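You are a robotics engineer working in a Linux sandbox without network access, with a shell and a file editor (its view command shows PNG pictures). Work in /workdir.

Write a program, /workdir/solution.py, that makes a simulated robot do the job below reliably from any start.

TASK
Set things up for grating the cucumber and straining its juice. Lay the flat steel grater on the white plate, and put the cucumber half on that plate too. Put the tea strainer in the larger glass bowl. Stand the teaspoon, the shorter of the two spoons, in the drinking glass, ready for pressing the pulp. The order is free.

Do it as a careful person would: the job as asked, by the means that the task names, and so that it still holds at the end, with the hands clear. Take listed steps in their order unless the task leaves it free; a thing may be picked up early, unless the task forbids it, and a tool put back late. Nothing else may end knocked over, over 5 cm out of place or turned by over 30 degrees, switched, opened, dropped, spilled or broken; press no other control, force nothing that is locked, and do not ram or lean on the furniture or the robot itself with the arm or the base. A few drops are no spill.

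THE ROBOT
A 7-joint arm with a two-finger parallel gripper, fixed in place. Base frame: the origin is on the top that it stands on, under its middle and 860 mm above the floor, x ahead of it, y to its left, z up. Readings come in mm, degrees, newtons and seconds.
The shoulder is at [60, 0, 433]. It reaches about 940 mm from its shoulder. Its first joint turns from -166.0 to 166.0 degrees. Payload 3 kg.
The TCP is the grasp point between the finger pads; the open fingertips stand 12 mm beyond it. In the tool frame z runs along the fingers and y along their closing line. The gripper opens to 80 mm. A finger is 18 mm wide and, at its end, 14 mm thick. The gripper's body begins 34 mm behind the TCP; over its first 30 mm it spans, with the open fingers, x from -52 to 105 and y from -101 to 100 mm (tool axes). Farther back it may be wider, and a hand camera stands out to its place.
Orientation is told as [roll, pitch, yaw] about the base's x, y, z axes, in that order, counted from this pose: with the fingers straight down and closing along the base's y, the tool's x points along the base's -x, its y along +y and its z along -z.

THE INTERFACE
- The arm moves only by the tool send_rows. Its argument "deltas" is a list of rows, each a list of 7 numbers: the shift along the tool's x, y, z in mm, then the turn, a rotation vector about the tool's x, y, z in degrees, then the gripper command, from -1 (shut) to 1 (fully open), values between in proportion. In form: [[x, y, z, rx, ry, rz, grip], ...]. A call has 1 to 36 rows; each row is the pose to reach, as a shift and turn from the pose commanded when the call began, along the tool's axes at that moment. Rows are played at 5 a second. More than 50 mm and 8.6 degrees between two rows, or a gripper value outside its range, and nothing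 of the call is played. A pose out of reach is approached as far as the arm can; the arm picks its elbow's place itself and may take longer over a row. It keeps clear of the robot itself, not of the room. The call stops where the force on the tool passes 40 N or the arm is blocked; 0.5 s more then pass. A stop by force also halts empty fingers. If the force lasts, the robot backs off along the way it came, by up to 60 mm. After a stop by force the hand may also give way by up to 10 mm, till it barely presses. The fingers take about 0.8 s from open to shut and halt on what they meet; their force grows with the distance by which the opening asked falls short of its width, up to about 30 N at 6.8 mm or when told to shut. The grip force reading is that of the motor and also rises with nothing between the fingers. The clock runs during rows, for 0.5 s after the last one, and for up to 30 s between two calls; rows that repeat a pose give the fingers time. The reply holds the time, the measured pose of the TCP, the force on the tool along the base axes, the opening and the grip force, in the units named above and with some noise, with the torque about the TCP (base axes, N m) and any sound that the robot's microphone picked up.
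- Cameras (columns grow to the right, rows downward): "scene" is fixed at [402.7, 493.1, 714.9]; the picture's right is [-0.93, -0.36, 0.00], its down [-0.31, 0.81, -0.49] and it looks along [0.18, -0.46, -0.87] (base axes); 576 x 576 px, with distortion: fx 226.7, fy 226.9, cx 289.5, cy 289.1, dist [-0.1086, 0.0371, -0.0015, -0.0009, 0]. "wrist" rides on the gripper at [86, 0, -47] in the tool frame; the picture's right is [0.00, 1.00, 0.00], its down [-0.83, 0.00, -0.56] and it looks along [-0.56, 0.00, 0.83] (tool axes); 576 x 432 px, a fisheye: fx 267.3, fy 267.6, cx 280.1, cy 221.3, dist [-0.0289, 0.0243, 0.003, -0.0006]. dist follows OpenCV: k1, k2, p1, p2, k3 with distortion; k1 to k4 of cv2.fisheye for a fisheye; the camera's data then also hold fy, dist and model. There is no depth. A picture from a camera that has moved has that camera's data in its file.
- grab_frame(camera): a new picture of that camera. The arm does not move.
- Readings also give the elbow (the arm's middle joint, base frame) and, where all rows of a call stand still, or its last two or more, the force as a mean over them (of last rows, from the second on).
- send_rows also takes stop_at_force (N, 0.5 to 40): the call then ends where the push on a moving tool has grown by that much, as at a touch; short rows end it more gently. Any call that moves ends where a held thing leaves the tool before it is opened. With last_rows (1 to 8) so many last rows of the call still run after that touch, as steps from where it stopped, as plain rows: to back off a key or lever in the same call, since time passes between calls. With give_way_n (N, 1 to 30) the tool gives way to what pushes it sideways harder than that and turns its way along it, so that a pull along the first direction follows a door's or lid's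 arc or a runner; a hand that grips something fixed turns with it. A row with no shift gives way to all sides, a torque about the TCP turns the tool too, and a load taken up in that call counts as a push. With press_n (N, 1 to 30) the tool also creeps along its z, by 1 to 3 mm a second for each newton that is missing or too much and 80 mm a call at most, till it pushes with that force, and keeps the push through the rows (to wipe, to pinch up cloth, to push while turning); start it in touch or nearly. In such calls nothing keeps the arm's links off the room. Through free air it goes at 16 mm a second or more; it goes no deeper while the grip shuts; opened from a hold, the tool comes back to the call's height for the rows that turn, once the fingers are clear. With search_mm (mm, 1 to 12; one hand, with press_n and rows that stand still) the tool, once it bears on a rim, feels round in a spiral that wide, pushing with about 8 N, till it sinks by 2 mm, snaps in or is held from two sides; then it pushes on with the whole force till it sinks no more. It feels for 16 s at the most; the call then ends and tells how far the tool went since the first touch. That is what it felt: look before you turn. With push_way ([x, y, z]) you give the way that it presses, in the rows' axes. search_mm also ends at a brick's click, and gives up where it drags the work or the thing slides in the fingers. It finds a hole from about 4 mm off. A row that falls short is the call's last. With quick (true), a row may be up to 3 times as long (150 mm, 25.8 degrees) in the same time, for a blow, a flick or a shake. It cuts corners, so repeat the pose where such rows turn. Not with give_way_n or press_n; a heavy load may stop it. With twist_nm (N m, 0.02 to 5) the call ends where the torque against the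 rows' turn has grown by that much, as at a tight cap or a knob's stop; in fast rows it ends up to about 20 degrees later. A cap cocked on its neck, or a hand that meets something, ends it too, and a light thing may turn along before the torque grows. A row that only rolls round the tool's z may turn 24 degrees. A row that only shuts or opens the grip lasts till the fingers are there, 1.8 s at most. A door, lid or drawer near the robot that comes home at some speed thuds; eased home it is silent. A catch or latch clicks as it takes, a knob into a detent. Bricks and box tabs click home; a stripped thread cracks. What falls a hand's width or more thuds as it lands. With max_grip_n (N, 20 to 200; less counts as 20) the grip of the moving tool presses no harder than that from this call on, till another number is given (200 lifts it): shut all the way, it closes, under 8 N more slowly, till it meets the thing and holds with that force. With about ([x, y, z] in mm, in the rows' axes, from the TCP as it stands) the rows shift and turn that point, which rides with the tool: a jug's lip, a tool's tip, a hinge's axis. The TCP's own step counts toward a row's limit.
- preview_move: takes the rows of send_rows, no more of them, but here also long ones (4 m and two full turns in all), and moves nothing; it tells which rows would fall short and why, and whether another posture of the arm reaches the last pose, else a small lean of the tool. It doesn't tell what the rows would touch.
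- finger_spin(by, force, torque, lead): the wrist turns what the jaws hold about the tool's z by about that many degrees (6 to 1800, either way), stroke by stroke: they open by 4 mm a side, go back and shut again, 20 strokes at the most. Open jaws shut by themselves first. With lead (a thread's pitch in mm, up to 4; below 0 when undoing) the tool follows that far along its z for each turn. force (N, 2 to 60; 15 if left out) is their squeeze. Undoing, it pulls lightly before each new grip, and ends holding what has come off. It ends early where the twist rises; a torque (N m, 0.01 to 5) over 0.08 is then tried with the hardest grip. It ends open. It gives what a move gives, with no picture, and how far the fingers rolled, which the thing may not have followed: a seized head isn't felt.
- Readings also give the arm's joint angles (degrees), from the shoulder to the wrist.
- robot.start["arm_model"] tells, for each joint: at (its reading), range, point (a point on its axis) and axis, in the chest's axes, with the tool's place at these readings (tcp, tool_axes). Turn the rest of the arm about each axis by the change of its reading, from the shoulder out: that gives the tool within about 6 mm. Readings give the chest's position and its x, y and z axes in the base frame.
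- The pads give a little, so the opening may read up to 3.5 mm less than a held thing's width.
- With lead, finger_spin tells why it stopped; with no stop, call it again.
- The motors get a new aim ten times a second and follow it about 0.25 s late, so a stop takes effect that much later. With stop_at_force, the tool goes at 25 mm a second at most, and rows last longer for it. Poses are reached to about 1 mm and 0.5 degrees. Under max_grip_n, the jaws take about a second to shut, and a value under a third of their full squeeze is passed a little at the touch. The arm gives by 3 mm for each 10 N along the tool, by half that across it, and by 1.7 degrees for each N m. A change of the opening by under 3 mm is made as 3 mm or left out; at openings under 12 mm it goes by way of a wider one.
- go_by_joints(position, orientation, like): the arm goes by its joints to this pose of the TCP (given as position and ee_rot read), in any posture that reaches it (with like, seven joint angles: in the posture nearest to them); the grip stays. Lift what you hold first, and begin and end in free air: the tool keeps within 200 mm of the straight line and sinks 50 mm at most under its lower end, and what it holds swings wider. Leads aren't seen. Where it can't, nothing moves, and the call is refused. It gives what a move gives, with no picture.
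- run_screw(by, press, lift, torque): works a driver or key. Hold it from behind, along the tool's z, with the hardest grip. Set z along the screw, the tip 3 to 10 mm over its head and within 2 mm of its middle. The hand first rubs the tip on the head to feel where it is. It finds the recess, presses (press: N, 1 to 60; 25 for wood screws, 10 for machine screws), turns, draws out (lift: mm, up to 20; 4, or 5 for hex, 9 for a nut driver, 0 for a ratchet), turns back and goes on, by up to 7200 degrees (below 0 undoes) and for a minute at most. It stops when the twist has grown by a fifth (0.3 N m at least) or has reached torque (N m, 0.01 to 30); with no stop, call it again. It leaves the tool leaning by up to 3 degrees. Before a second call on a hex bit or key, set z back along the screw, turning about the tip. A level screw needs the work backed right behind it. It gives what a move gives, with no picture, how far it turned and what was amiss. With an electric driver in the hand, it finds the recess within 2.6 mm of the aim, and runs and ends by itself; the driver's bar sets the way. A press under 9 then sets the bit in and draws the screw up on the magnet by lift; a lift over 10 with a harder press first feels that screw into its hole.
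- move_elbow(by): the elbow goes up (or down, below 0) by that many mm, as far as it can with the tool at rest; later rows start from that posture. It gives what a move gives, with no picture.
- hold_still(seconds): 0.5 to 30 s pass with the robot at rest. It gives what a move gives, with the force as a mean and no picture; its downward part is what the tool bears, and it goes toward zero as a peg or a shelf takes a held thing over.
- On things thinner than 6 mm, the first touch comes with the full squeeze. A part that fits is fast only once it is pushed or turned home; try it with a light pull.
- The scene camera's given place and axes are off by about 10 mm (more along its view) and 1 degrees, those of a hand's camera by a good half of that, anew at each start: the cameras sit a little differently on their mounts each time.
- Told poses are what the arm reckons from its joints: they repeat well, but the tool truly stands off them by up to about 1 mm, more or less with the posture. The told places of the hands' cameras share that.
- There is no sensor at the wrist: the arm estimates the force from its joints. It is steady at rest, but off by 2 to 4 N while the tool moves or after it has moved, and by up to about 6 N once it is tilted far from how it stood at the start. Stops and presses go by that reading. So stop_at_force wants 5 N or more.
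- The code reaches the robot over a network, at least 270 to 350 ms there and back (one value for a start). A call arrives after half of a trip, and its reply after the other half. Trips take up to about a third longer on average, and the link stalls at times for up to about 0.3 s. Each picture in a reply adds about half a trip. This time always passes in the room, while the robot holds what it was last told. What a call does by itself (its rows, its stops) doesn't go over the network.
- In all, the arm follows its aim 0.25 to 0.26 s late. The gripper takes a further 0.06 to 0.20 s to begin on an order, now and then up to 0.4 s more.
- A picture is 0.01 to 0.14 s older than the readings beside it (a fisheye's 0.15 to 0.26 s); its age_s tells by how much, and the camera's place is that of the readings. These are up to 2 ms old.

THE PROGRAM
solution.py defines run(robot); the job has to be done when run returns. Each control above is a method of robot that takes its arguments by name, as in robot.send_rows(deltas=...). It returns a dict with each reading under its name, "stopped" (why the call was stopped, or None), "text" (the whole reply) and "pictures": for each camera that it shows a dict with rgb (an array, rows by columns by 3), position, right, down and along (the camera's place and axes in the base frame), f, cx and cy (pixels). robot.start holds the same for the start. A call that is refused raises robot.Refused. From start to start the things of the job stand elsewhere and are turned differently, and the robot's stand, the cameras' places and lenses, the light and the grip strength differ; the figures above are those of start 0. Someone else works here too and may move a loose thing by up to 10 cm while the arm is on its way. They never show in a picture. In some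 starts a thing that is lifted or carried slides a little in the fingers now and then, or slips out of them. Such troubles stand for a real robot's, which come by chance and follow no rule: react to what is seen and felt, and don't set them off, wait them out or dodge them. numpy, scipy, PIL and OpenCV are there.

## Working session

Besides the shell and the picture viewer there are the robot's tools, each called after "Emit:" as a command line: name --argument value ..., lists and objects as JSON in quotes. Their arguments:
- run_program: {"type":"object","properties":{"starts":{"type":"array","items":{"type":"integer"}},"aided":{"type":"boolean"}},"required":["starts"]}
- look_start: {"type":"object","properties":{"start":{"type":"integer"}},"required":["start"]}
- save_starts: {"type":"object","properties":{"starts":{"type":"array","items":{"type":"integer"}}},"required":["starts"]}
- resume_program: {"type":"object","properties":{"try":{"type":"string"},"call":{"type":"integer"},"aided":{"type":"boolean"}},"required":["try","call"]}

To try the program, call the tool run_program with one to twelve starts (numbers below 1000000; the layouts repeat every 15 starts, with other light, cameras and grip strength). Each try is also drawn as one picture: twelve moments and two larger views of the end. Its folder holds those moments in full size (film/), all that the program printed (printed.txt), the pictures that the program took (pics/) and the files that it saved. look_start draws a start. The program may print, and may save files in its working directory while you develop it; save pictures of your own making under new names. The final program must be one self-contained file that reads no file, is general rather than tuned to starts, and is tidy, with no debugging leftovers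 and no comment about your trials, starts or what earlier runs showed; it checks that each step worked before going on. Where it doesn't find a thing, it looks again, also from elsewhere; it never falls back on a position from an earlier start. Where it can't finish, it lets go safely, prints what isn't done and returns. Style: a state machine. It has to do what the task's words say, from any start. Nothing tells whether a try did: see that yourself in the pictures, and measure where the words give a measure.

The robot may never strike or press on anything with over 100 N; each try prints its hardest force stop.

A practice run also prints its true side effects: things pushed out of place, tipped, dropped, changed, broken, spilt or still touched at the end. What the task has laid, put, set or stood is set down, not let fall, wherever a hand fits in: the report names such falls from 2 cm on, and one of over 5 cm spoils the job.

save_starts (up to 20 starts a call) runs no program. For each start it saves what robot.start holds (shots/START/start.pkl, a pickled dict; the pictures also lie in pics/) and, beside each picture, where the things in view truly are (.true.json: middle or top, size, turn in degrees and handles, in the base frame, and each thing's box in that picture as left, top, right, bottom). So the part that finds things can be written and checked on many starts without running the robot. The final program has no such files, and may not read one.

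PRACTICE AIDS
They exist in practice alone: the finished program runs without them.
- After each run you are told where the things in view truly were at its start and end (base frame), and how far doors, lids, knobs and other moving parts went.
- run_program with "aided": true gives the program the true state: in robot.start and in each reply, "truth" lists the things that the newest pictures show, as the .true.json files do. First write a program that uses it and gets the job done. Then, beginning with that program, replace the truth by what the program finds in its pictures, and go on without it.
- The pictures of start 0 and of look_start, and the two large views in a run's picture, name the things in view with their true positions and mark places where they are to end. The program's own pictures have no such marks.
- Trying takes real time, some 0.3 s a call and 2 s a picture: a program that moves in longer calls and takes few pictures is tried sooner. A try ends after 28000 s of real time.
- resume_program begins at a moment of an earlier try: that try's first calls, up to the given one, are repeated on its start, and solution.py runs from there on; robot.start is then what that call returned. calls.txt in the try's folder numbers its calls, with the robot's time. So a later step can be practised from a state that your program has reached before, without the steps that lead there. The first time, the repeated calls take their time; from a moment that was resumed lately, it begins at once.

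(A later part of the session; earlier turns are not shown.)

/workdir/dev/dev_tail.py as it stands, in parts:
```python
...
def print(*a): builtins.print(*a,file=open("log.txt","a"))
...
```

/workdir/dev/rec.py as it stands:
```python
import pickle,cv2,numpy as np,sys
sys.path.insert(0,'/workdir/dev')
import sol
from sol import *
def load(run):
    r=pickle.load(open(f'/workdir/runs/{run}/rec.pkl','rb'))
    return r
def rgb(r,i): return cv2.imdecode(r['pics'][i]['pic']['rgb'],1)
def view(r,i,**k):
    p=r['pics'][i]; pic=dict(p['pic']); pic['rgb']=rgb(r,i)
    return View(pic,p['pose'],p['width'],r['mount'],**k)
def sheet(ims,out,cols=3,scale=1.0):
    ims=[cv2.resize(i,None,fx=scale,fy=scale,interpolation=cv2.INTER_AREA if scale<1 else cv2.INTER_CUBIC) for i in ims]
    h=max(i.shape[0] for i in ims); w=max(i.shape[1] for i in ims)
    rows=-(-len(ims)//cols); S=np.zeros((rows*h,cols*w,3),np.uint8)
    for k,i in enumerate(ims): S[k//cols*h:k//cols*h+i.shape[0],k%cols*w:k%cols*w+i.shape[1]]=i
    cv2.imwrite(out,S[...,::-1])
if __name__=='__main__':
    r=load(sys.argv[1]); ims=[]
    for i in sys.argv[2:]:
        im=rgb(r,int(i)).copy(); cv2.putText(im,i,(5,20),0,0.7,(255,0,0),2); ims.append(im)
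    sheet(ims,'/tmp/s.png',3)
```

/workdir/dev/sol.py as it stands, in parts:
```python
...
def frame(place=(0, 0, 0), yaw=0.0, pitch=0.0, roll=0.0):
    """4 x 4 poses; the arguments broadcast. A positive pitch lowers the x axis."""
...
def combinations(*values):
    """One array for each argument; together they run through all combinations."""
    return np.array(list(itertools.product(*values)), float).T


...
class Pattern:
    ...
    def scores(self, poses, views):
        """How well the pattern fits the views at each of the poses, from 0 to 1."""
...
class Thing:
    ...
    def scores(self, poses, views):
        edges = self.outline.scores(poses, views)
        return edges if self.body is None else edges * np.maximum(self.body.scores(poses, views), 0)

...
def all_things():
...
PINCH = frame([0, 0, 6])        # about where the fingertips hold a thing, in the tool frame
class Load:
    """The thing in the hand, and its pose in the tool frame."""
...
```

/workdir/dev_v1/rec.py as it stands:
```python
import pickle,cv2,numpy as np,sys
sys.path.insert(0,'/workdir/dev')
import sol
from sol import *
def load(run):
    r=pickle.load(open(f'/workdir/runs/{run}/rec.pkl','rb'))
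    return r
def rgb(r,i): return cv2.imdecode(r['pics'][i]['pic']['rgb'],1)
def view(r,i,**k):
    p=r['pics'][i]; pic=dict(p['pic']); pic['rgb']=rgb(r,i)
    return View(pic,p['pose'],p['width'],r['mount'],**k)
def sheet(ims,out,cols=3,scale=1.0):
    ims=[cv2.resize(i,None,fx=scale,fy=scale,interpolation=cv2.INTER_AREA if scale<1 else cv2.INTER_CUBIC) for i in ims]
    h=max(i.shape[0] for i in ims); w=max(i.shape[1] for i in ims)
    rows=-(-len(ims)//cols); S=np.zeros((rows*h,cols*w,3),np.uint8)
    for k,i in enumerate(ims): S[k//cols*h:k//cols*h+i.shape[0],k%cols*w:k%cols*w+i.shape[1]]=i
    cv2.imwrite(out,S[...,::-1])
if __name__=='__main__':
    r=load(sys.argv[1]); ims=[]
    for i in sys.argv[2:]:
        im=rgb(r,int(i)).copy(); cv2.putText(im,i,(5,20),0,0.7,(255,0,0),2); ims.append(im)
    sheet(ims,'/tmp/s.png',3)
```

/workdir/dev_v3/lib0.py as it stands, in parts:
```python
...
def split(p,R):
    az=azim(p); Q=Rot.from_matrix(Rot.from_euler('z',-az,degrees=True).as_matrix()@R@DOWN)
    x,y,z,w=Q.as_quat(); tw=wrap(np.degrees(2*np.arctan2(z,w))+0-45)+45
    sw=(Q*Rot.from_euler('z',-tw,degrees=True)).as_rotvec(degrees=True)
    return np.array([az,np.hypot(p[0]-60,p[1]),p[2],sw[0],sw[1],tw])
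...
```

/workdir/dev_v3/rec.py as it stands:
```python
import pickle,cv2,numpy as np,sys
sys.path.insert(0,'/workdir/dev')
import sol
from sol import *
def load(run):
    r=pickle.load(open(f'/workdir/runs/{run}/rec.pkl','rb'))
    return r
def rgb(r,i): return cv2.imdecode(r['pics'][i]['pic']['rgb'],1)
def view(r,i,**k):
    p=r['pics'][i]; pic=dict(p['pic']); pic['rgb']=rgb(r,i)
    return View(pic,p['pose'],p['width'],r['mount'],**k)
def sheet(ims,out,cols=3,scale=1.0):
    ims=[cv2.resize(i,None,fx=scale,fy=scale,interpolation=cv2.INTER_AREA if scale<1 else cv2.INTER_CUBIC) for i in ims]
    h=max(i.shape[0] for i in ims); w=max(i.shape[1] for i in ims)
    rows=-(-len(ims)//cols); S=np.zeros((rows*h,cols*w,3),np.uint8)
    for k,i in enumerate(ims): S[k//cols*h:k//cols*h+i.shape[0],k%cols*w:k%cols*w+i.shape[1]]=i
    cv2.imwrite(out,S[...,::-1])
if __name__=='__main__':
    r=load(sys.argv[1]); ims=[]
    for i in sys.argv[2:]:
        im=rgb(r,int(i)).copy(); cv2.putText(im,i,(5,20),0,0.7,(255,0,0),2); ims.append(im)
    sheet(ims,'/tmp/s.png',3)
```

```bash
cd /workdir/dev; python rec.py 012_start31 96 97 98 99 100 107; cat s3_sight.py
```

```text
# ---------------------------------------------------------------- pictures

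CAMERA = frame([86, 0, -47], yaw=90, roll=-34.25)       # the wrist camera in the tool frame, as told
PAD_CORNER = np.array([9.0, 49.3, 9.0])                 # outer tip corner of a dark pad, fingers open


def blur(image, sigma):
    if np.iscomplexobj(image):
        return blur(image.real, sigma) + 1j * blur(image.imag, sigma)
    return cv2.GaussianBlur(np.ascontiguousarray(image, np.float32), (0, 0), sigma)


def sample(image, spots):
    """The values of a real or complex image at pixel places given as column + 1j * row."""
    if np.iscomplexobj(image):
        return sample(image[..., None].view(np.float32), spots).view(np.complex64)[..., 0]
    places = np.ascontiguousarray(spots, np.complex64).reshape(-1, spots.shape[-1], 1).view(np.float32)
    return cv2.remap(image, places, None, cv2.INTER_LINEAR).reshape(spots.shape + image.shape[2:])


def level_grid(pose, half, step, height=0.0):
    """Points of a level rectangle round a pose, as rows along its x axis."""
    xs, ys = (np.arange(-(h // step), h // step + 1) * step for h in half)
    return apply(pose, np.stack(np.broadcast_arrays(xs, ys[:, None], height), -1)).astype(np.float32)


class View:
    """A picture of the wrist camera, with that camera's pose and the parts that the hand hides."""

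    def __init__(self, picture, tool, opening, mount):
        self.picture, self.tool, self.opening = picture, tool, opening
        self.told = frame(picture["position"])
        self.told[:3, :3] = Rotation.from_matrix(
            np.column_stack([picture["right"], picture["down"], picture["along"]])).as_matrix()
        self.rgb = np.asarray(picture["rgb"])
        self.set_mount(mount)

    def gray(self):
        return self.rgb.mean(-1, dtype=np.float32)

    def set_mount(self, mount):
        self.pose = self.told @ mount
        self.place = self.pose[:3, 3]
        self.open_part = np.zeros(self.rgb.shape[:2], np.uint8)
        self.open_part[4:390, 4:-4] = 1
        balls = np.vstack([finger_balls(self.opening), HAND_BALLS[HAND_BALLS[:, 0] == 9]])
        middles = apply(self.tool, balls[:, :3])
        sizes = 1.3 * self.picture["f"] * balls[:, 3] / length(middles - self.place) + 6
        for spot, size in zip(self.project(middles)[0], sizes):
            cv2.circle(self.open_part, (int(spot.real), int(spot.imag)), int(size), 0, -1)

    def hide(self, balls):
        """Leaves out the part of the picture that a held thing covers, given balls round it in the tool frame."""
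        corners = np.vstack([balls[:, :3] + np.outer(balls[:, 3] + 3, way) for way in np.r_[np.eye(3), -np.eye(3)]])
        spots = self.project(apply(self.tool, corners))[0]
        cv2.fillConvexPoly(self.open_part, cv2.convexHull(np.int32(np.column_stack([spots.real, spots.imag]))), 0)

    def project(self, points, pose=None):
        """Pixel places of the points, and for each 1 if it is in sight, else 0."""
        pose = (self.pose if pose is None else pose).astype(points.dtype)
        local = (points - pose[:3, 3]) @ pose[:3, :3]
        aside = np.hypot(local[..., 0], local[..., 1]) + 1e-6
        angle = np.arctan2(aside, local[..., 2])
        lens = self.picture
        bent = np.minimum(angle, 1.5)
        scale = bent * np.polyval(np.float32([*lens["dist"][3::-1], 1]), bent * bent) / aside
        spots = lens["cx"] + lens["f"] * scale * local[..., 0] + 1j * (lens["cy"] + lens["fy"] * scale * local[..., 1])
        return spots, sample(self.open_part, spots) * (angle < 1.02)

    def field(self, kind, distance):
        """A map of the picture, at a scale that suits things so far away.

        "green" and "pink" tell how much a pixel has that colour, "busy" how much sharp detail lies round it,
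        and "edges" the strength and doubled direction of the edge through it.
        """
        if kind in ("green", "pink"):
            return self.scaled_field(kind, 1.0)
        return self.scaled_field(kind, float(2 ** (np.clip(np.round(2 * np.log2(350 / distance)), 0, 4) / 2)))

    @lru_cache(maxsize=24)
    def scaled_field(self, kind, scale):
        gray = self.gray()
        lit = gray > 60
        if kind == "edges":
            down, right = np.gradient(blur(gray, 0.9 * np.sqrt(scale)))
            along = (1j * right - down) ** 2
            grain = 3 * np.median(abs(along[lit & (gray < 250)])) + 0.2
            here, around = blur(abs(along), scale), blur(abs(along), 4 * scale)
            return blur(along, scale) / (here + 1e-6) * np.maximum(here - 0.8 * around, 0) / (around + grain)
        if kind == "busy":
            detail = blur(abs(blur(gray, 0.9) - blur(gray, 2.0)), 1.2 * scale)
            return np.clip((detail - 1.5 * np.median(detail[lit])) / 3, 0, 1)
        red, green, blue = (blur(self.rgb, scale) / np.float32(np.median(self.rgb[lit], axis=0))).transpose(2, 0, 1)
        lead = (np.minimum(green - blue, 2.5 * (green - red) + 0.3 * (green - blue)) if kind == "green"
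                else np.minimum(red - green, 2.5 * (blue - green)) - 0.25 * green)
        return np.clip(5 * lead / (green + 0.05) - 0.3, 0, 1)

    def weight(self, points):
        """How much the view counts at these points: the nearer the more, and from afar the steeper the more."""
        distance = length(points - self.place)
        steepness = np.maximum((self.place[2] - points[..., 2]) / distance, 2 - distance / 150)
        return (300 / np.maximum(distance, 220)) ** 3 * np.clip(steepness, 0, 1)

    def share_in_sight(self, points, tool):
        """What share of the points the camera would see with the tool at another pose."""
        return self.project(points, tool @ np.linalg.inv(self.tool) @ self.pose)[1].mean()


def find_mount(views):
    """How the wrist camera truly sits on its mount, from where the open fingers' pads appear."""
    view, step = views[0], 0.25
    gray = np.log(np.mean([v.gray() for v in views], axis=0) + 10)
    corners = []
    for side in (-1, 1):
        ys, zs = np.arange(20, 85, step), np.arange(-25, 45, step)
        plane = apply(view.tool, np.stack(np.broadcast_arrays(PAD_CORNER[0], side * ys, zs[:, None]), -1))
        spots = view.project(plane, view.told)[0]
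        patch = blur(sample(gray, spots), 1.5)
        along, outward = np.gradient(patch)
        tip = cv2.blur(along, (26, 1), anchor=(25, 0))
        flank = cv2.blur(outward, (1, 40), anchor=(0, 39))
        dark = np.maximum(np.median(patch) - cv2.blur(patch, (26, 40), anchor=(25, 39)), 0)
        match = np.maximum(np.roll(tip, 4, axis=1), 0) * np.maximum(np.roll(flank, 4, axis=0), 0) * dark
        corners.append(spots.flat[match.argmax()])
    true = apply(view.tool, [PAD_CORNER * (1, -1, 1), PAD_CORNER])

    def misfit(x):
        miss = view.project(true, view.told @ frame(x[:3], x[3]))[0] - corners
        return np.r_[miss.real, miss.imag, x / (20, 20, 40, 2)]

    x = least_squares(misfit, np.zeros(4)).x
    return frame(x[:3], x[3]) if length(x[:3]) < 35 and abs(x[3]) < 3 else None


def find_table(views):
    """The table's frame and a score from 0 to 1: its top is a rectangle brighter than what lies round it."""
    step, half = 5.0, 1600
    grid = level_grid(frame(), (half, half), step)
    slope, total = 0, 0.004
    for view in views:
        spots, seen = view.project(grid)
        down, right = np.gradient(blur(np.log(sample(blur(view.gray(), 1.0), spots) + 10), 1.0))
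        weight = cv2.erode(seen, np.ones((9, 9), np.uint8)) * np.sqrt(view.weight(grid))
        slope, total = slope + weight * (right + 1j * down) / (np.hypot(right, down) + 0.015), total + weight
    slope = (slope / total).astype(np.complex64)
    wide, deep = (TABLE_HALF / step).astype(int)

    def best_at(yaw):
        turned = level_grid(frame(yaw=yaw) @ frame([0, TABLE_HALF[1] / 2, 0]), TABLE_HALF * (2, 1.5), step)
        local = sample(slope, (turned[..., 0] + half + 1j * (turned[..., 1] + half)) / step)
        local = local * np.complex64(np.exp(-1j * np.radians(yaw)))
        long, short = cv2.blur(local.imag.copy(), (2 * wide, 1)), cv2.blur(local.real.copy(), (1, 2 * deep))
        middles = np.s_[deep:-deep, wide:-wide]
        score = (1.5 * np.roll(long, deep, 0) - 0.5 * np.roll(long, -deep, 0)
                 + 0.5 * (np.roll(short, wide, 1) - np.roll(short, -wide, 1)))[middles]
        return float(score.max()), yaw, tuple(turned[middles].reshape(-1, 3)[score.argmax()])

    rough = max(map(best_at, np.arange(-180, 180, 1.5)))[1]
    score, yaw, place = max(map(best_at, rough + np.arange(-1, 1.1, 0.25)))
    return frame(place, yaw), score
```

View /tmp/s.png

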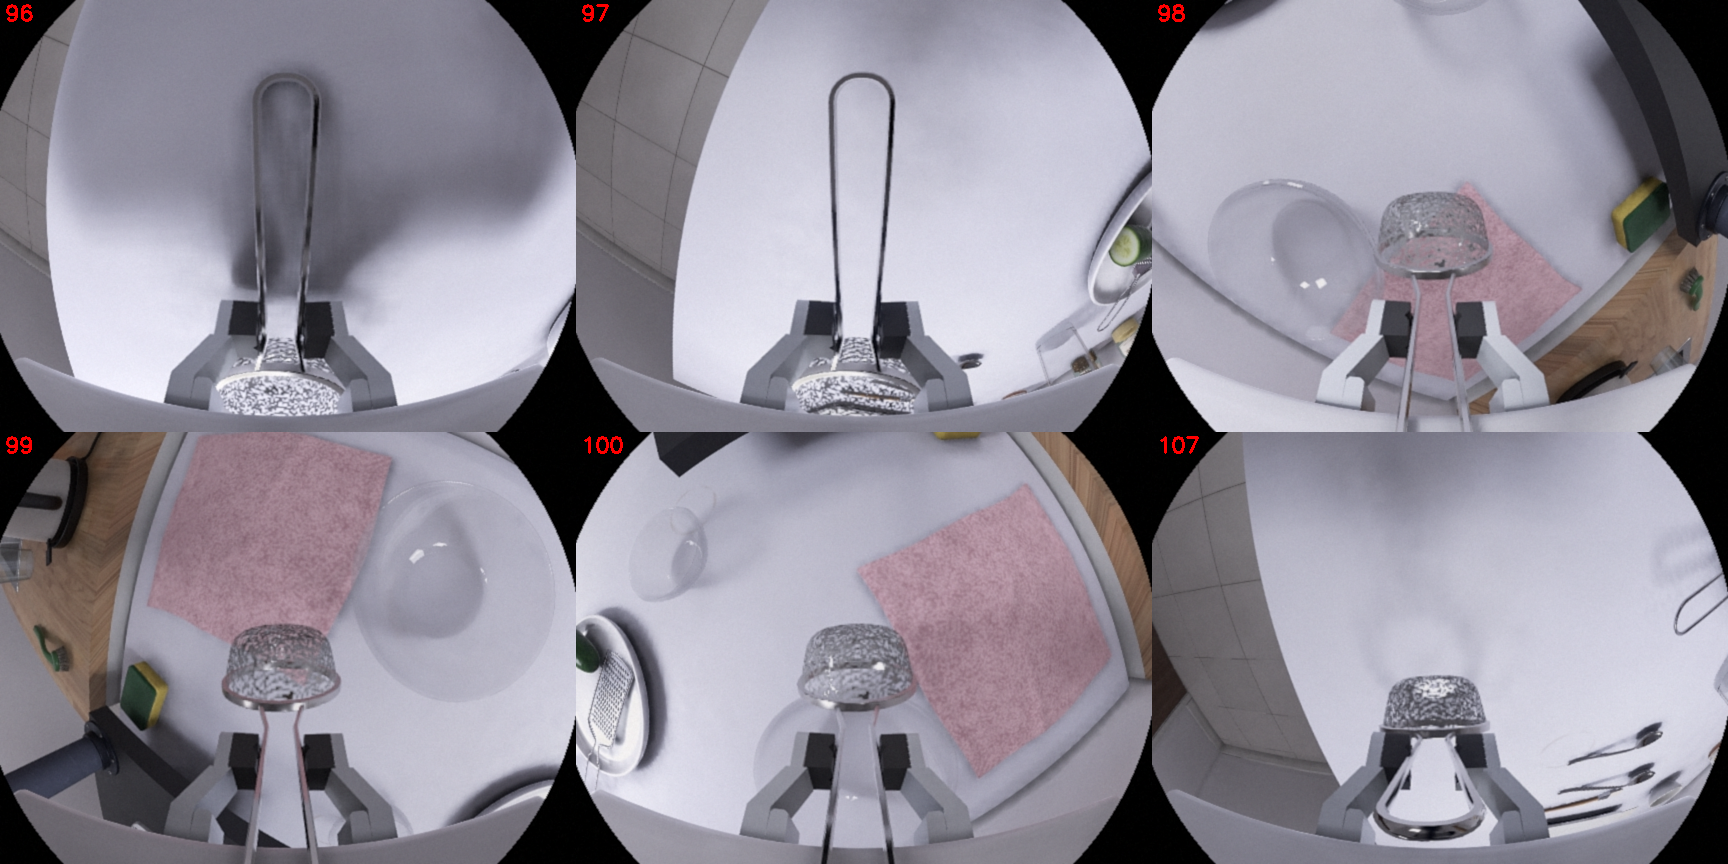

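```bash
cd /workdir/runs/012_start31; ls; sed -n '278,286p' calls.txt | cut -c1-420
```

```text
calls.txt
film
film.png
log.txt
pics
printed.txt
rec.pkl
solution.py
278 579.0 s send_rows
279 581.7 s send_rows
280 582.0 s grab_frame
281 584.9 s send_rows
282 587.1 s send_rows
283 588.2 s send_rows
284 590.0 s send_rows
285 590.4 s grab_frame
286 593.2 s send_rows
```

```bash
cd /workdir/runs/012_start31; sed -n '286,296p' calls.txt; cd /workdir/dev; cat > t21.py <<'E'
from rec import *
r=load('012_start31')
for i in (97,98):
    p=r['pics'][i]; print(p['call'],np.round(p['pose'][:3,3]),np.round(p['pose'][:3,:3],2))
    print([(t['name'],t.get('centre'),t.get('tilt')) for t in p['truth']])
E
python t21.py; grep -n -A12 "SIGHT tea strainer call 281" ../runs/012_start31/log.txt | head -20
```

```text
286 593.2 s send_rows
287 593.5 s grab_frame
288 598.8 s go_by_joints
289 601.6 s go_by_joints
290 602.0 s grab_frame
291 604.9 s go_by_joints
292 608.1 s go_by_joints
293 610.5 s go_by_joints
294 610.8 s grab_frame
295 613.1 s go_by_joints
296 615.4 s go_by_joints
281 [584.   4. 107.] [[-0.85 -0.53 -0.  ]
 [-0.53  0.85 -0.  ]
 [ 0.   -0.   -1.  ]]
[('grater', [447.0, 371.0, 19.0], 5), ('plate', [419.0, 326.0, 11.0], 0), ('cucumber half', [447.0, 275.0, 25.0], 5), ('tea strainer', [592.0, 8.0, 109.0], 3), ('large glass bowl', [193.0, 463.0, 35.0], 0), ('teaspoon', [734.0, 236.0, 7.0], 0), ('tumbler', [616.0, 393.0, 46.0], 0), ('spoon', [835.0, 286.0, 9.0], 0), ('mask brush', [896.0, 267.0, 4.0], 0)]
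284 [ 81. 421. 170.] [[ 0.7  -0.72 -0.  ]
 [-0.7  -0.68 -0.21]
 [ 0.15  0.15 -0.98]]
[('grater', [447.0, 371.0, 19.0], 5), ('plate', [419.0, 326.0, 11.0], 0), ('cucumber half', [402.0, 268.0, 25.0], 108), ('tea strainer', [79.0, 417.0, 143.0], 93), ('large glass bowl', [125.0, 525.0, 35.0], 0), ('teaspoon', [734.0, 236.0, 7.0], 0), ('tumbler', [616.0, 393.0, 46.0], 0), ('small glass bowl', [200.0, 266.0, 24.0], 0), ('face cloth', [-84.0, 502.0, 3.0], None), ('sponge', [-170.0, 230.0, 16.0], None), ('rose water bottle', [400.0, 626.0, 74.0], 0)]
178:== SIGHT tea strainer call 281 t 593
179-   cluttered
180-   (truth: cucumber half [447, 275, 25] -> [404, 269, 26] tilt 103 tcp [584, 4, 107] )
181-   (truth: large bowl [193, 463, 35] -> [125, 525, 35] tilt 0 tcp [399, 333, 140] )
182-   hold w 17.4 n 34 present -0.03 best 0.17 [-6, 0, 32]  [74, 429, 171] y135 t12 true [79, 417, 143] y-117 t93 err 13.0 pic 98
183-   find large bowl score 0.31 [124, 521, 0] true [125, 525, 35] err 3.6 pic 98 views 1
184-   hold w 17.4 n 34 present 0.00 best 0.21 [0, 2, 38]  [77, 415, 179] y-76 t31 true [61, 428, 157] y166 t105 err 20.3 pic 99
185-   find large bowl score 0.39 [126, 524, 0] true [125, 525, 35] err 1.2 pic 99 views 1
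186-== CARRY tea strainer call 288 t 610
187-   placing 1.2 DELIVER [105, 489, 57] y60 t33  tool tilt 33
188-   (truth: large bowl [125, 525, 35] -> [131, 533, 35] tilt 0 tcp [73, 425, 181] )
189-== LOWER tea strainer call 290 t 615
190-   hold w 17.4 n 34 present -0.05 best 0.18 [-6, -2, 32]  [105, 489, 152] y60 t33 true [94, 469, 132] y-119 t117 err 22.6 pic 100
```

```bash
cd /workdir/runs; for r in 011_* 012_*; do echo "-- $r"; grep -e '^== LIFT' -e 'hold w' -e 'left the tool' $r/log.txt | awk '/== LIFT/{n=$3; next} /SLID|left the tool|present (-|0\.[0-3])/{print n, $0}' | sed -e 's/, /,/g' -e 's/  */ /g' | cut -c1-150 | head -12; done
```

```text
-- 011_start16
 !! send_rows call 144 stopped in row 6: the held thing left the tool; the commanded pose is now the measured one [403.3,-61.4,81.9] w 0.0
-- 011_start17
 !! send_rows call 58 stopped in row 4: the held thing left the tool; the commanded pose is now the measured one [467.9,-428.0,52.3] w 0.0
 !! go_by_joints call 81 the held thing left the tool; the commanded pose is now the measured one [406.4,-269.8,105.4] w 16.1
-- 011_start18
-- 011_start20
 !! send_rows call 73 stopped in row 4: the held thing left the tool; the commanded pose is now the measured one [192.9,-497.7,64.6] w 45.3
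 down off [0.3,-0.1,39.9] F [-0.6,-0.2,0.0] w 45.3 gf 0.0 stopped in row 4: the held thing left the tool; the commanded pose is now the measured one
 !! go_by_joints call 293 the held thing left the tool; the commanded pose is now the measured one [389.5,-505.2,158.4] w 0.0
-- 011_start23
-- 012_start30
teaspoon hold w 8.4 n 40 present 0.28 best 0.36 [0,0,4] [788,327,181] y-150 t119 true [788,326,180] y-148 t120 err 1.1 pic 112
-- 012_start31
tea hold w 2.0 n 40 present 0.50 best 0.74 [-6,4,2] SLID [600,9,97] y30 t2 true [595,10,103] y33 t6 err 5.1 pic 88
tea hold w 17.4 n 34 present -0.03 best 0.17 [-6,0,32] [74,429,171] y135 t12 true [79,417,143] y-117 t93 err 13.0 pic 98
tea hold w 17.4 n 34 present 0.00 best 0.21 [0,2,38] [77,415,179] y-76 t31 true [61,428,157] y166 t105 err 20.3 pic 99
tea hold w 17.4 n 34 present -0.05 best 0.18 [-6,-2,32] [105,489,152] y60 t33 true [94,469,132] y-119 t117 err 22.6 pic 100
tea hold w 17.4 n 34 present -0.01 best 0.17 [-8,0,32] [247,450,150] y19 t25 true [233,439,124] y-129 t104 err 17.7 pic 101
tea hold w 17.4 n 34 present -0.10 best 0.21 [-6,2,34] [146,496,152] y110 t33 true [154,477,129] y-69 t113 err 20.8 pic 102
tea hold w 17.4 n 34 present -0.05 best 0.20 [-8,-2,30] [219,415,143] y17 t8 true [210,416,112] y83 t87 err 9.3 pic 103
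tea hold w 17.4 n 34 present -0.01 best 0.15 [-6,2,34] [95,521,152] y20 t33 true [74,513,128] y-160 t115 err 22.2 pic 104
tea hold w 17.4 n 34 present -0.04 best 0.18 [-4,-2,34] [220,445,170] y15 t12 true [214,437,134] y-59 t88 err 9.8 pic 105
tea hold w 17.4 n 34 present -0.01 best 0.13 [-12,-2,28] [202,591,179] y-44 t31 true [202,611,148] y64 t100 err 20.3 pic 106
tea hold w 17.4 n 34 present -0.06 best 0.19 [-10,7,38] [594,9,100] y0 t0 true [600,9,71] y1 t59 err 5.7 pic 107
tea hold w 16.8 n 32 present 0.39 best 0.62 [0,-2,8] SLID [121,492,169] y-19 t33 true [119,492,169] y-19 t32 err 2.3 pic 117
-- 012_start32
tea !! send_rows call 263 stopped in row 7: the held thing left the tool [315,-21,95] w 0.0
teaspoon hold w 8.2 n 36 present 0.14 best 0.28 [-4,0,-2] SLID [570,-137,183] y-30 t117 true [570,-137,181] y-30 t116 err 0.1 pic 130
-- 012_start33
-- 012_start34
tea !! go_by_joints call 186 the held thing left the tool [402,-207,118] w 0.0
tea hold w 17.2 n 28 present 0.29 best 0.37 [0,2,10] [491,186,152] y50 t33 true [490,185,149] y50 t42 err 1.2 pic 88
teaspoon !! send_rows call 287 stopped in row 7: the held thing left the tool [621,-311,86] w 0.0
teaspoon hold w 7.3 n 34 present 0.38 best 0.44 [0,0,-12] [884,-215,180] y-179 t66 true [884,-215,179] y-180 t66 err 0.3 pic 117
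```

```bash
cd /workdir
cp -r dev dev_v4; cd dev; cat > t22.py <<'E'
from rec import *
import re,glob,os
things=all_things()
for run in sys.argv[1:]:
    r=load(run); log=open(f'/workdir/runs/{run}/log.txt').read().split('\n')
    holds=[int(l.split('pic ')[1]) for l in log if l.startswith('   hold')]
    plans=[e for e in r['rec'] if e['what']=='plan']
    for i in holds:
        e=[p for p in plans if p['pic']<i][-1]; th=things[e['name']]; th.pose=e['poses'][e['name']]
        if th.outline.kind!='edges': continue
        v0=view(r,e['pic']+3); L=Load(th,v0); v=view(r,i)
        x,z,pitch=combinations(range(-12,13,3),(0,4),range(-130,131,3))
        sl=PINCH@frame(np.column_stack([x,0*x,z]),0,pitch)@np.linalg.inv(PINCH)
        H=v.tool@sl@L.first_hold
        out=''
        for name,s in (('o',th.outline.scores(H,[v])),('ob',th.scores(H,[v]))):
            near=abs(pitch)<=30; b=np.argmax(np.where(near,-1,s))
            out+=f' {name} near {s[near].max():.2f} far {s[b]:.2f} {x[b]:.0f},{z[b]:.0f},{pitch[b]:.0f}'
        m=L.marks.scores(H,[v]); 
        print(run[-2:],i,th.name[:8],out,'marks %.2f'%m[near].max())
E
python t22.py 012_start31 012_start30 012_start32 012_start34
```

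```text
31 32 grater  o near 0.44 far 0.31 12,0,-34 ob near 0.28 far 0.18 12,0,-34 marks 0.82
31 44 grater  o near 0.40 far 0.25 12,0,-34 ob near 0.27 far 0.14 12,0,-31 marks 0.74
31 45 grater  o near 0.36 far 0.25 9,0,-31 ob near 0.26 far 0.15 9,0,-31 marks 0.69
31 78 tea stra  o near 0.46 far 0.27 9,0,-34 ob near 0.17 far 0.07 3,0,-31 marks 0.95
31 87 tea stra  o near 0.46 far 0.19 3,4,-58 ob near 0.27 far 0.06 3,4,-58 marks 0.85
31 88 tea stra  o near 0.39 far 0.15 12,4,77 ob near 0.24 far 0.05 9,4,-67 marks 0.74
31 97 tea stra  o near 0.49 far 0.24 9,0,-31 ob near 0.25 far 0.07 0,0,-31 marks 0.87
31 98 tea stra  o near 0.06 far 0.25 -3,4,113 ob near 0.01 far 0.12 -3,4,113 marks 0.10
31 99 tea stra  o near 0.03 far 0.26 -9,4,116 ob near 0.01 far 0.16 -9,4,116 marks 0.09
31 100 tea stra  o near 0.03 far 0.23 -6,4,113 ob near 0.01 far 0.13 -6,4,113 marks 0.06
31 101 tea stra  o near 0.02 far 0.24 -6,4,110 ob near 0.00 far 0.16 -6,4,110 marks 0.10
31 102 tea stra  o near 0.03 far 0.42 12,4,-124 ob near 0.01 far 0.16 12,4,-124 marks 0.11
31 103 tea stra  o near 0.05 far 0.28 -6,4,113 ob near 0.01 far 0.18 -6,4,113 marks 0.09
31 104 tea stra  o near 0.04 far 0.22 -3,4,110 ob near 0.01 far 0.14 -3,4,110 marks 0.07
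31 105 tea stra  o near 0.05 far 0.23 6,0,104 ob near 0.01 far 0.14 3,4,104 marks 0.14
31 106 tea stra  o near 0.06 far 0.19 3,4,104 ob near 0.01 far 0.09 3,4,104 marks 0.11
31 107 tea stra  o near 0.04 far 0.20 -12,4,92 ob near 0.01 far 0.12 -12,4,92 marks 0.03
31 116 tea stra  o near 0.37 far 0.14 9,0,-31 ob near 0.21 far 0.03 9,0,-31 marks 0.88
31 117 tea stra  o near 0.23 far 0.07 12,0,-46 ob near 0.11 far 0.01 0,4,41 marks 0.54
31 118 tea stra  o near 0.31 far 0.11 9,4,38 ob near 0.15 far 0.02 9,4,38 marks 0.51
31 128 teaspoon  o near 0.69 far 0.50 12,4,-31 ob near 0.55 far 0.27 12,4,-31 marks 0.79
31 197 grater  o near 0.39 far 0.10 12,4,-34 ob near 0.27 far 0.04 12,4,-31 marks 0.45
31 198 grater  o near 0.45 far 0.16 9,4,-34 ob near 0.32 far 0.07 12,4,-31 marks 0.54
30 23 grater  o near 0.24 far 0.14 6,0,-31 ob near 0.17 far 0.06 3,0,-31 marks 0.49
30 32 grater  o near 0.17 far 0.11 9,0,65 ob near 0.11 far 0.04 -12,0,-31 marks 0.63
30 33 grater  o near 0.19 far 0.12 -12,0,-31 ob near 0.13 far 0.04 -12,0,-31 marks 0.61
30 66 tea stra  o near 0.21 far 0.22 12,0,-49 ob near 0.12 far 0.03 9,0,-61 marks 0.80
30 67 tea stra  o near 0.19 far 0.20 12,4,-52 ob near 0.09 far 0.02 9,0,-58 marks 0.71
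30 79 tea stra  o near 0.51 far 0.49 3,0,-43 ob near 0.43 far 0.42 3,0,-43 marks 0.72
30 80 tea stra  o near 0.64 far 0.46 3,4,-52 ob near 0.63 far 0.41 -6,4,-43 marks 0.86
30 89 tea stra  o near 0.28 far 0.26 12,4,-31 ob near 0.16 far 0.05 12,4,-31 marks 0.80
30 90 tea stra  o near 0.27 far 0.27 12,4,-31 ob near 0.13 far 0.05 12,4,38 marks 0.79
30 91 tea stra  o near 0.34 far 0.26 12,4,-31 ob near 0.16 far 0.06 12,4,-31 marks 0.80
30 101 teaspoon  o near 0.42 far 0.34 12,0,32 ob near 0.25 far 0.23 12,0,32 marks 0.68
30 110 teaspoon  o near 0.34 far 0.26 12,0,38 ob near 0.25 far 0.15 12,0,38 marks 0.67
30 111 teaspoon  o near 0.44 far 0.33 9,4,32 ob near 0.21 far 0.14 12,4,38 marks 0.47
30 112 teaspoon  o near 0.21 far 0.17 -3,4,-58 ob near 0.10 far 0.07 -12,4,35 marks 0.36
32 31 grater  o near 0.28 far 0.20 12,0,-34 ob near 0.18 far 0.08 12,0,-34 marks 0.61
32 80 tea stra  o near 0.60 far 0.54 9,0,-40 ob near 0.42 far 0.40 9,0,-40 marks 0.89
32 97 tea stra  o near 0.63 far 0.49 0,0,-55 ob near 0.49 far 0.35 0,0,-55 marks 0.83
32 98 tea stra  o near 0.63 far 0.51 0,0,-58 ob near 0.51 far 0.40 0,0,-58 marks 0.83
32 107 tea stra  o near 0.50 far 0.25 12,0,-31 ob near 0.23 far 0.06 3,0,-31 marks 0.93
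32 108 tea stra  o near 0.49 far 0.26 12,0,-31 ob near 0.22 far 0.06 12,0,-31 marks 0.96
32 109 tea stra  o near 0.44 far 0.23 12,0,-31 ob near 0.18 far 0.05 3,0,-31 marks 0.88
32 119 teaspoon  o near 0.60 far 0.41 3,4,32 ob near 0.44 far 0.24 3,4,32 marks 0.83
32 128 teaspoon  o near 0.27 far 0.20 12,0,35 ob near 0.15 far 0.11 6,4,32 marks 0.62
32 129 teaspoon  o near 0.33 far 0.30 3,4,44 ob near 0.15 far 0.13 9,4,50 marks 0.57
32 130 teaspoon  o near 0.18 far 0.19 -12,4,-97 ob near 0.08 far 0.07 12,4,-37 marks 0.31
34 23 grater  o near 0.35 far 0.20 12,0,-85 ob near 0.23 far 0.07 12,0,-76 marks 0.50
34 32 grater  o near 0.38 far 0.22 12,0,-85 ob near 0.26 far 0.08 12,0,-85 marks 0.52
34 33 grater  o near 0.34 far 0.20 0,0,-49 ob near 0.23 far 0.08 12,0,-82 marks 0.50
34 65 tea stra  o near 0.32 far 0.18 9,0,-31 ob near 0.11 far 0.03 -9,4,-127 marks 0.68
34 77 tea stra  o near 0.36 far 0.23 -9,4,-103 ob near 0.28 far 0.09 -9,4,-103 marks 0.62
34 86 tea stra  o near 0.28 far 0.08 12,0,-31 ob near 0.16 far 0.00 -12,0,44 marks 0.67
34 87 tea stra  o near 0.25 far 0.06 6,4,116 ob near 0.10 far 0.01 -12,4,47 marks 0.54
34 88 tea stra  o near 0.20 far 0.08 -9,0,98 ob near 0.07 far 0.02 12,4,38 marks 0.38
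34 106 teaspoon  o near 0.41 far 0.38 9,4,-34 ob near 0.27 far 0.19 9,4,-34 marks 0.80
34 115 teaspoon  o near 0.58 far 0.39 9,4,50 ob near 0.38 far 0.23 6,4,47 marks 0.82
34 116 teaspoon  o near 0.59 far 0.40 9,4,-31 ob near 0.33 far 0.20 6,4,44 marks 0.73
34 117 teaspoon  o near 0.27 far 0.22 12,4,32 ob near 0.14 far 0.13 12,4,32 marks 0.43
```

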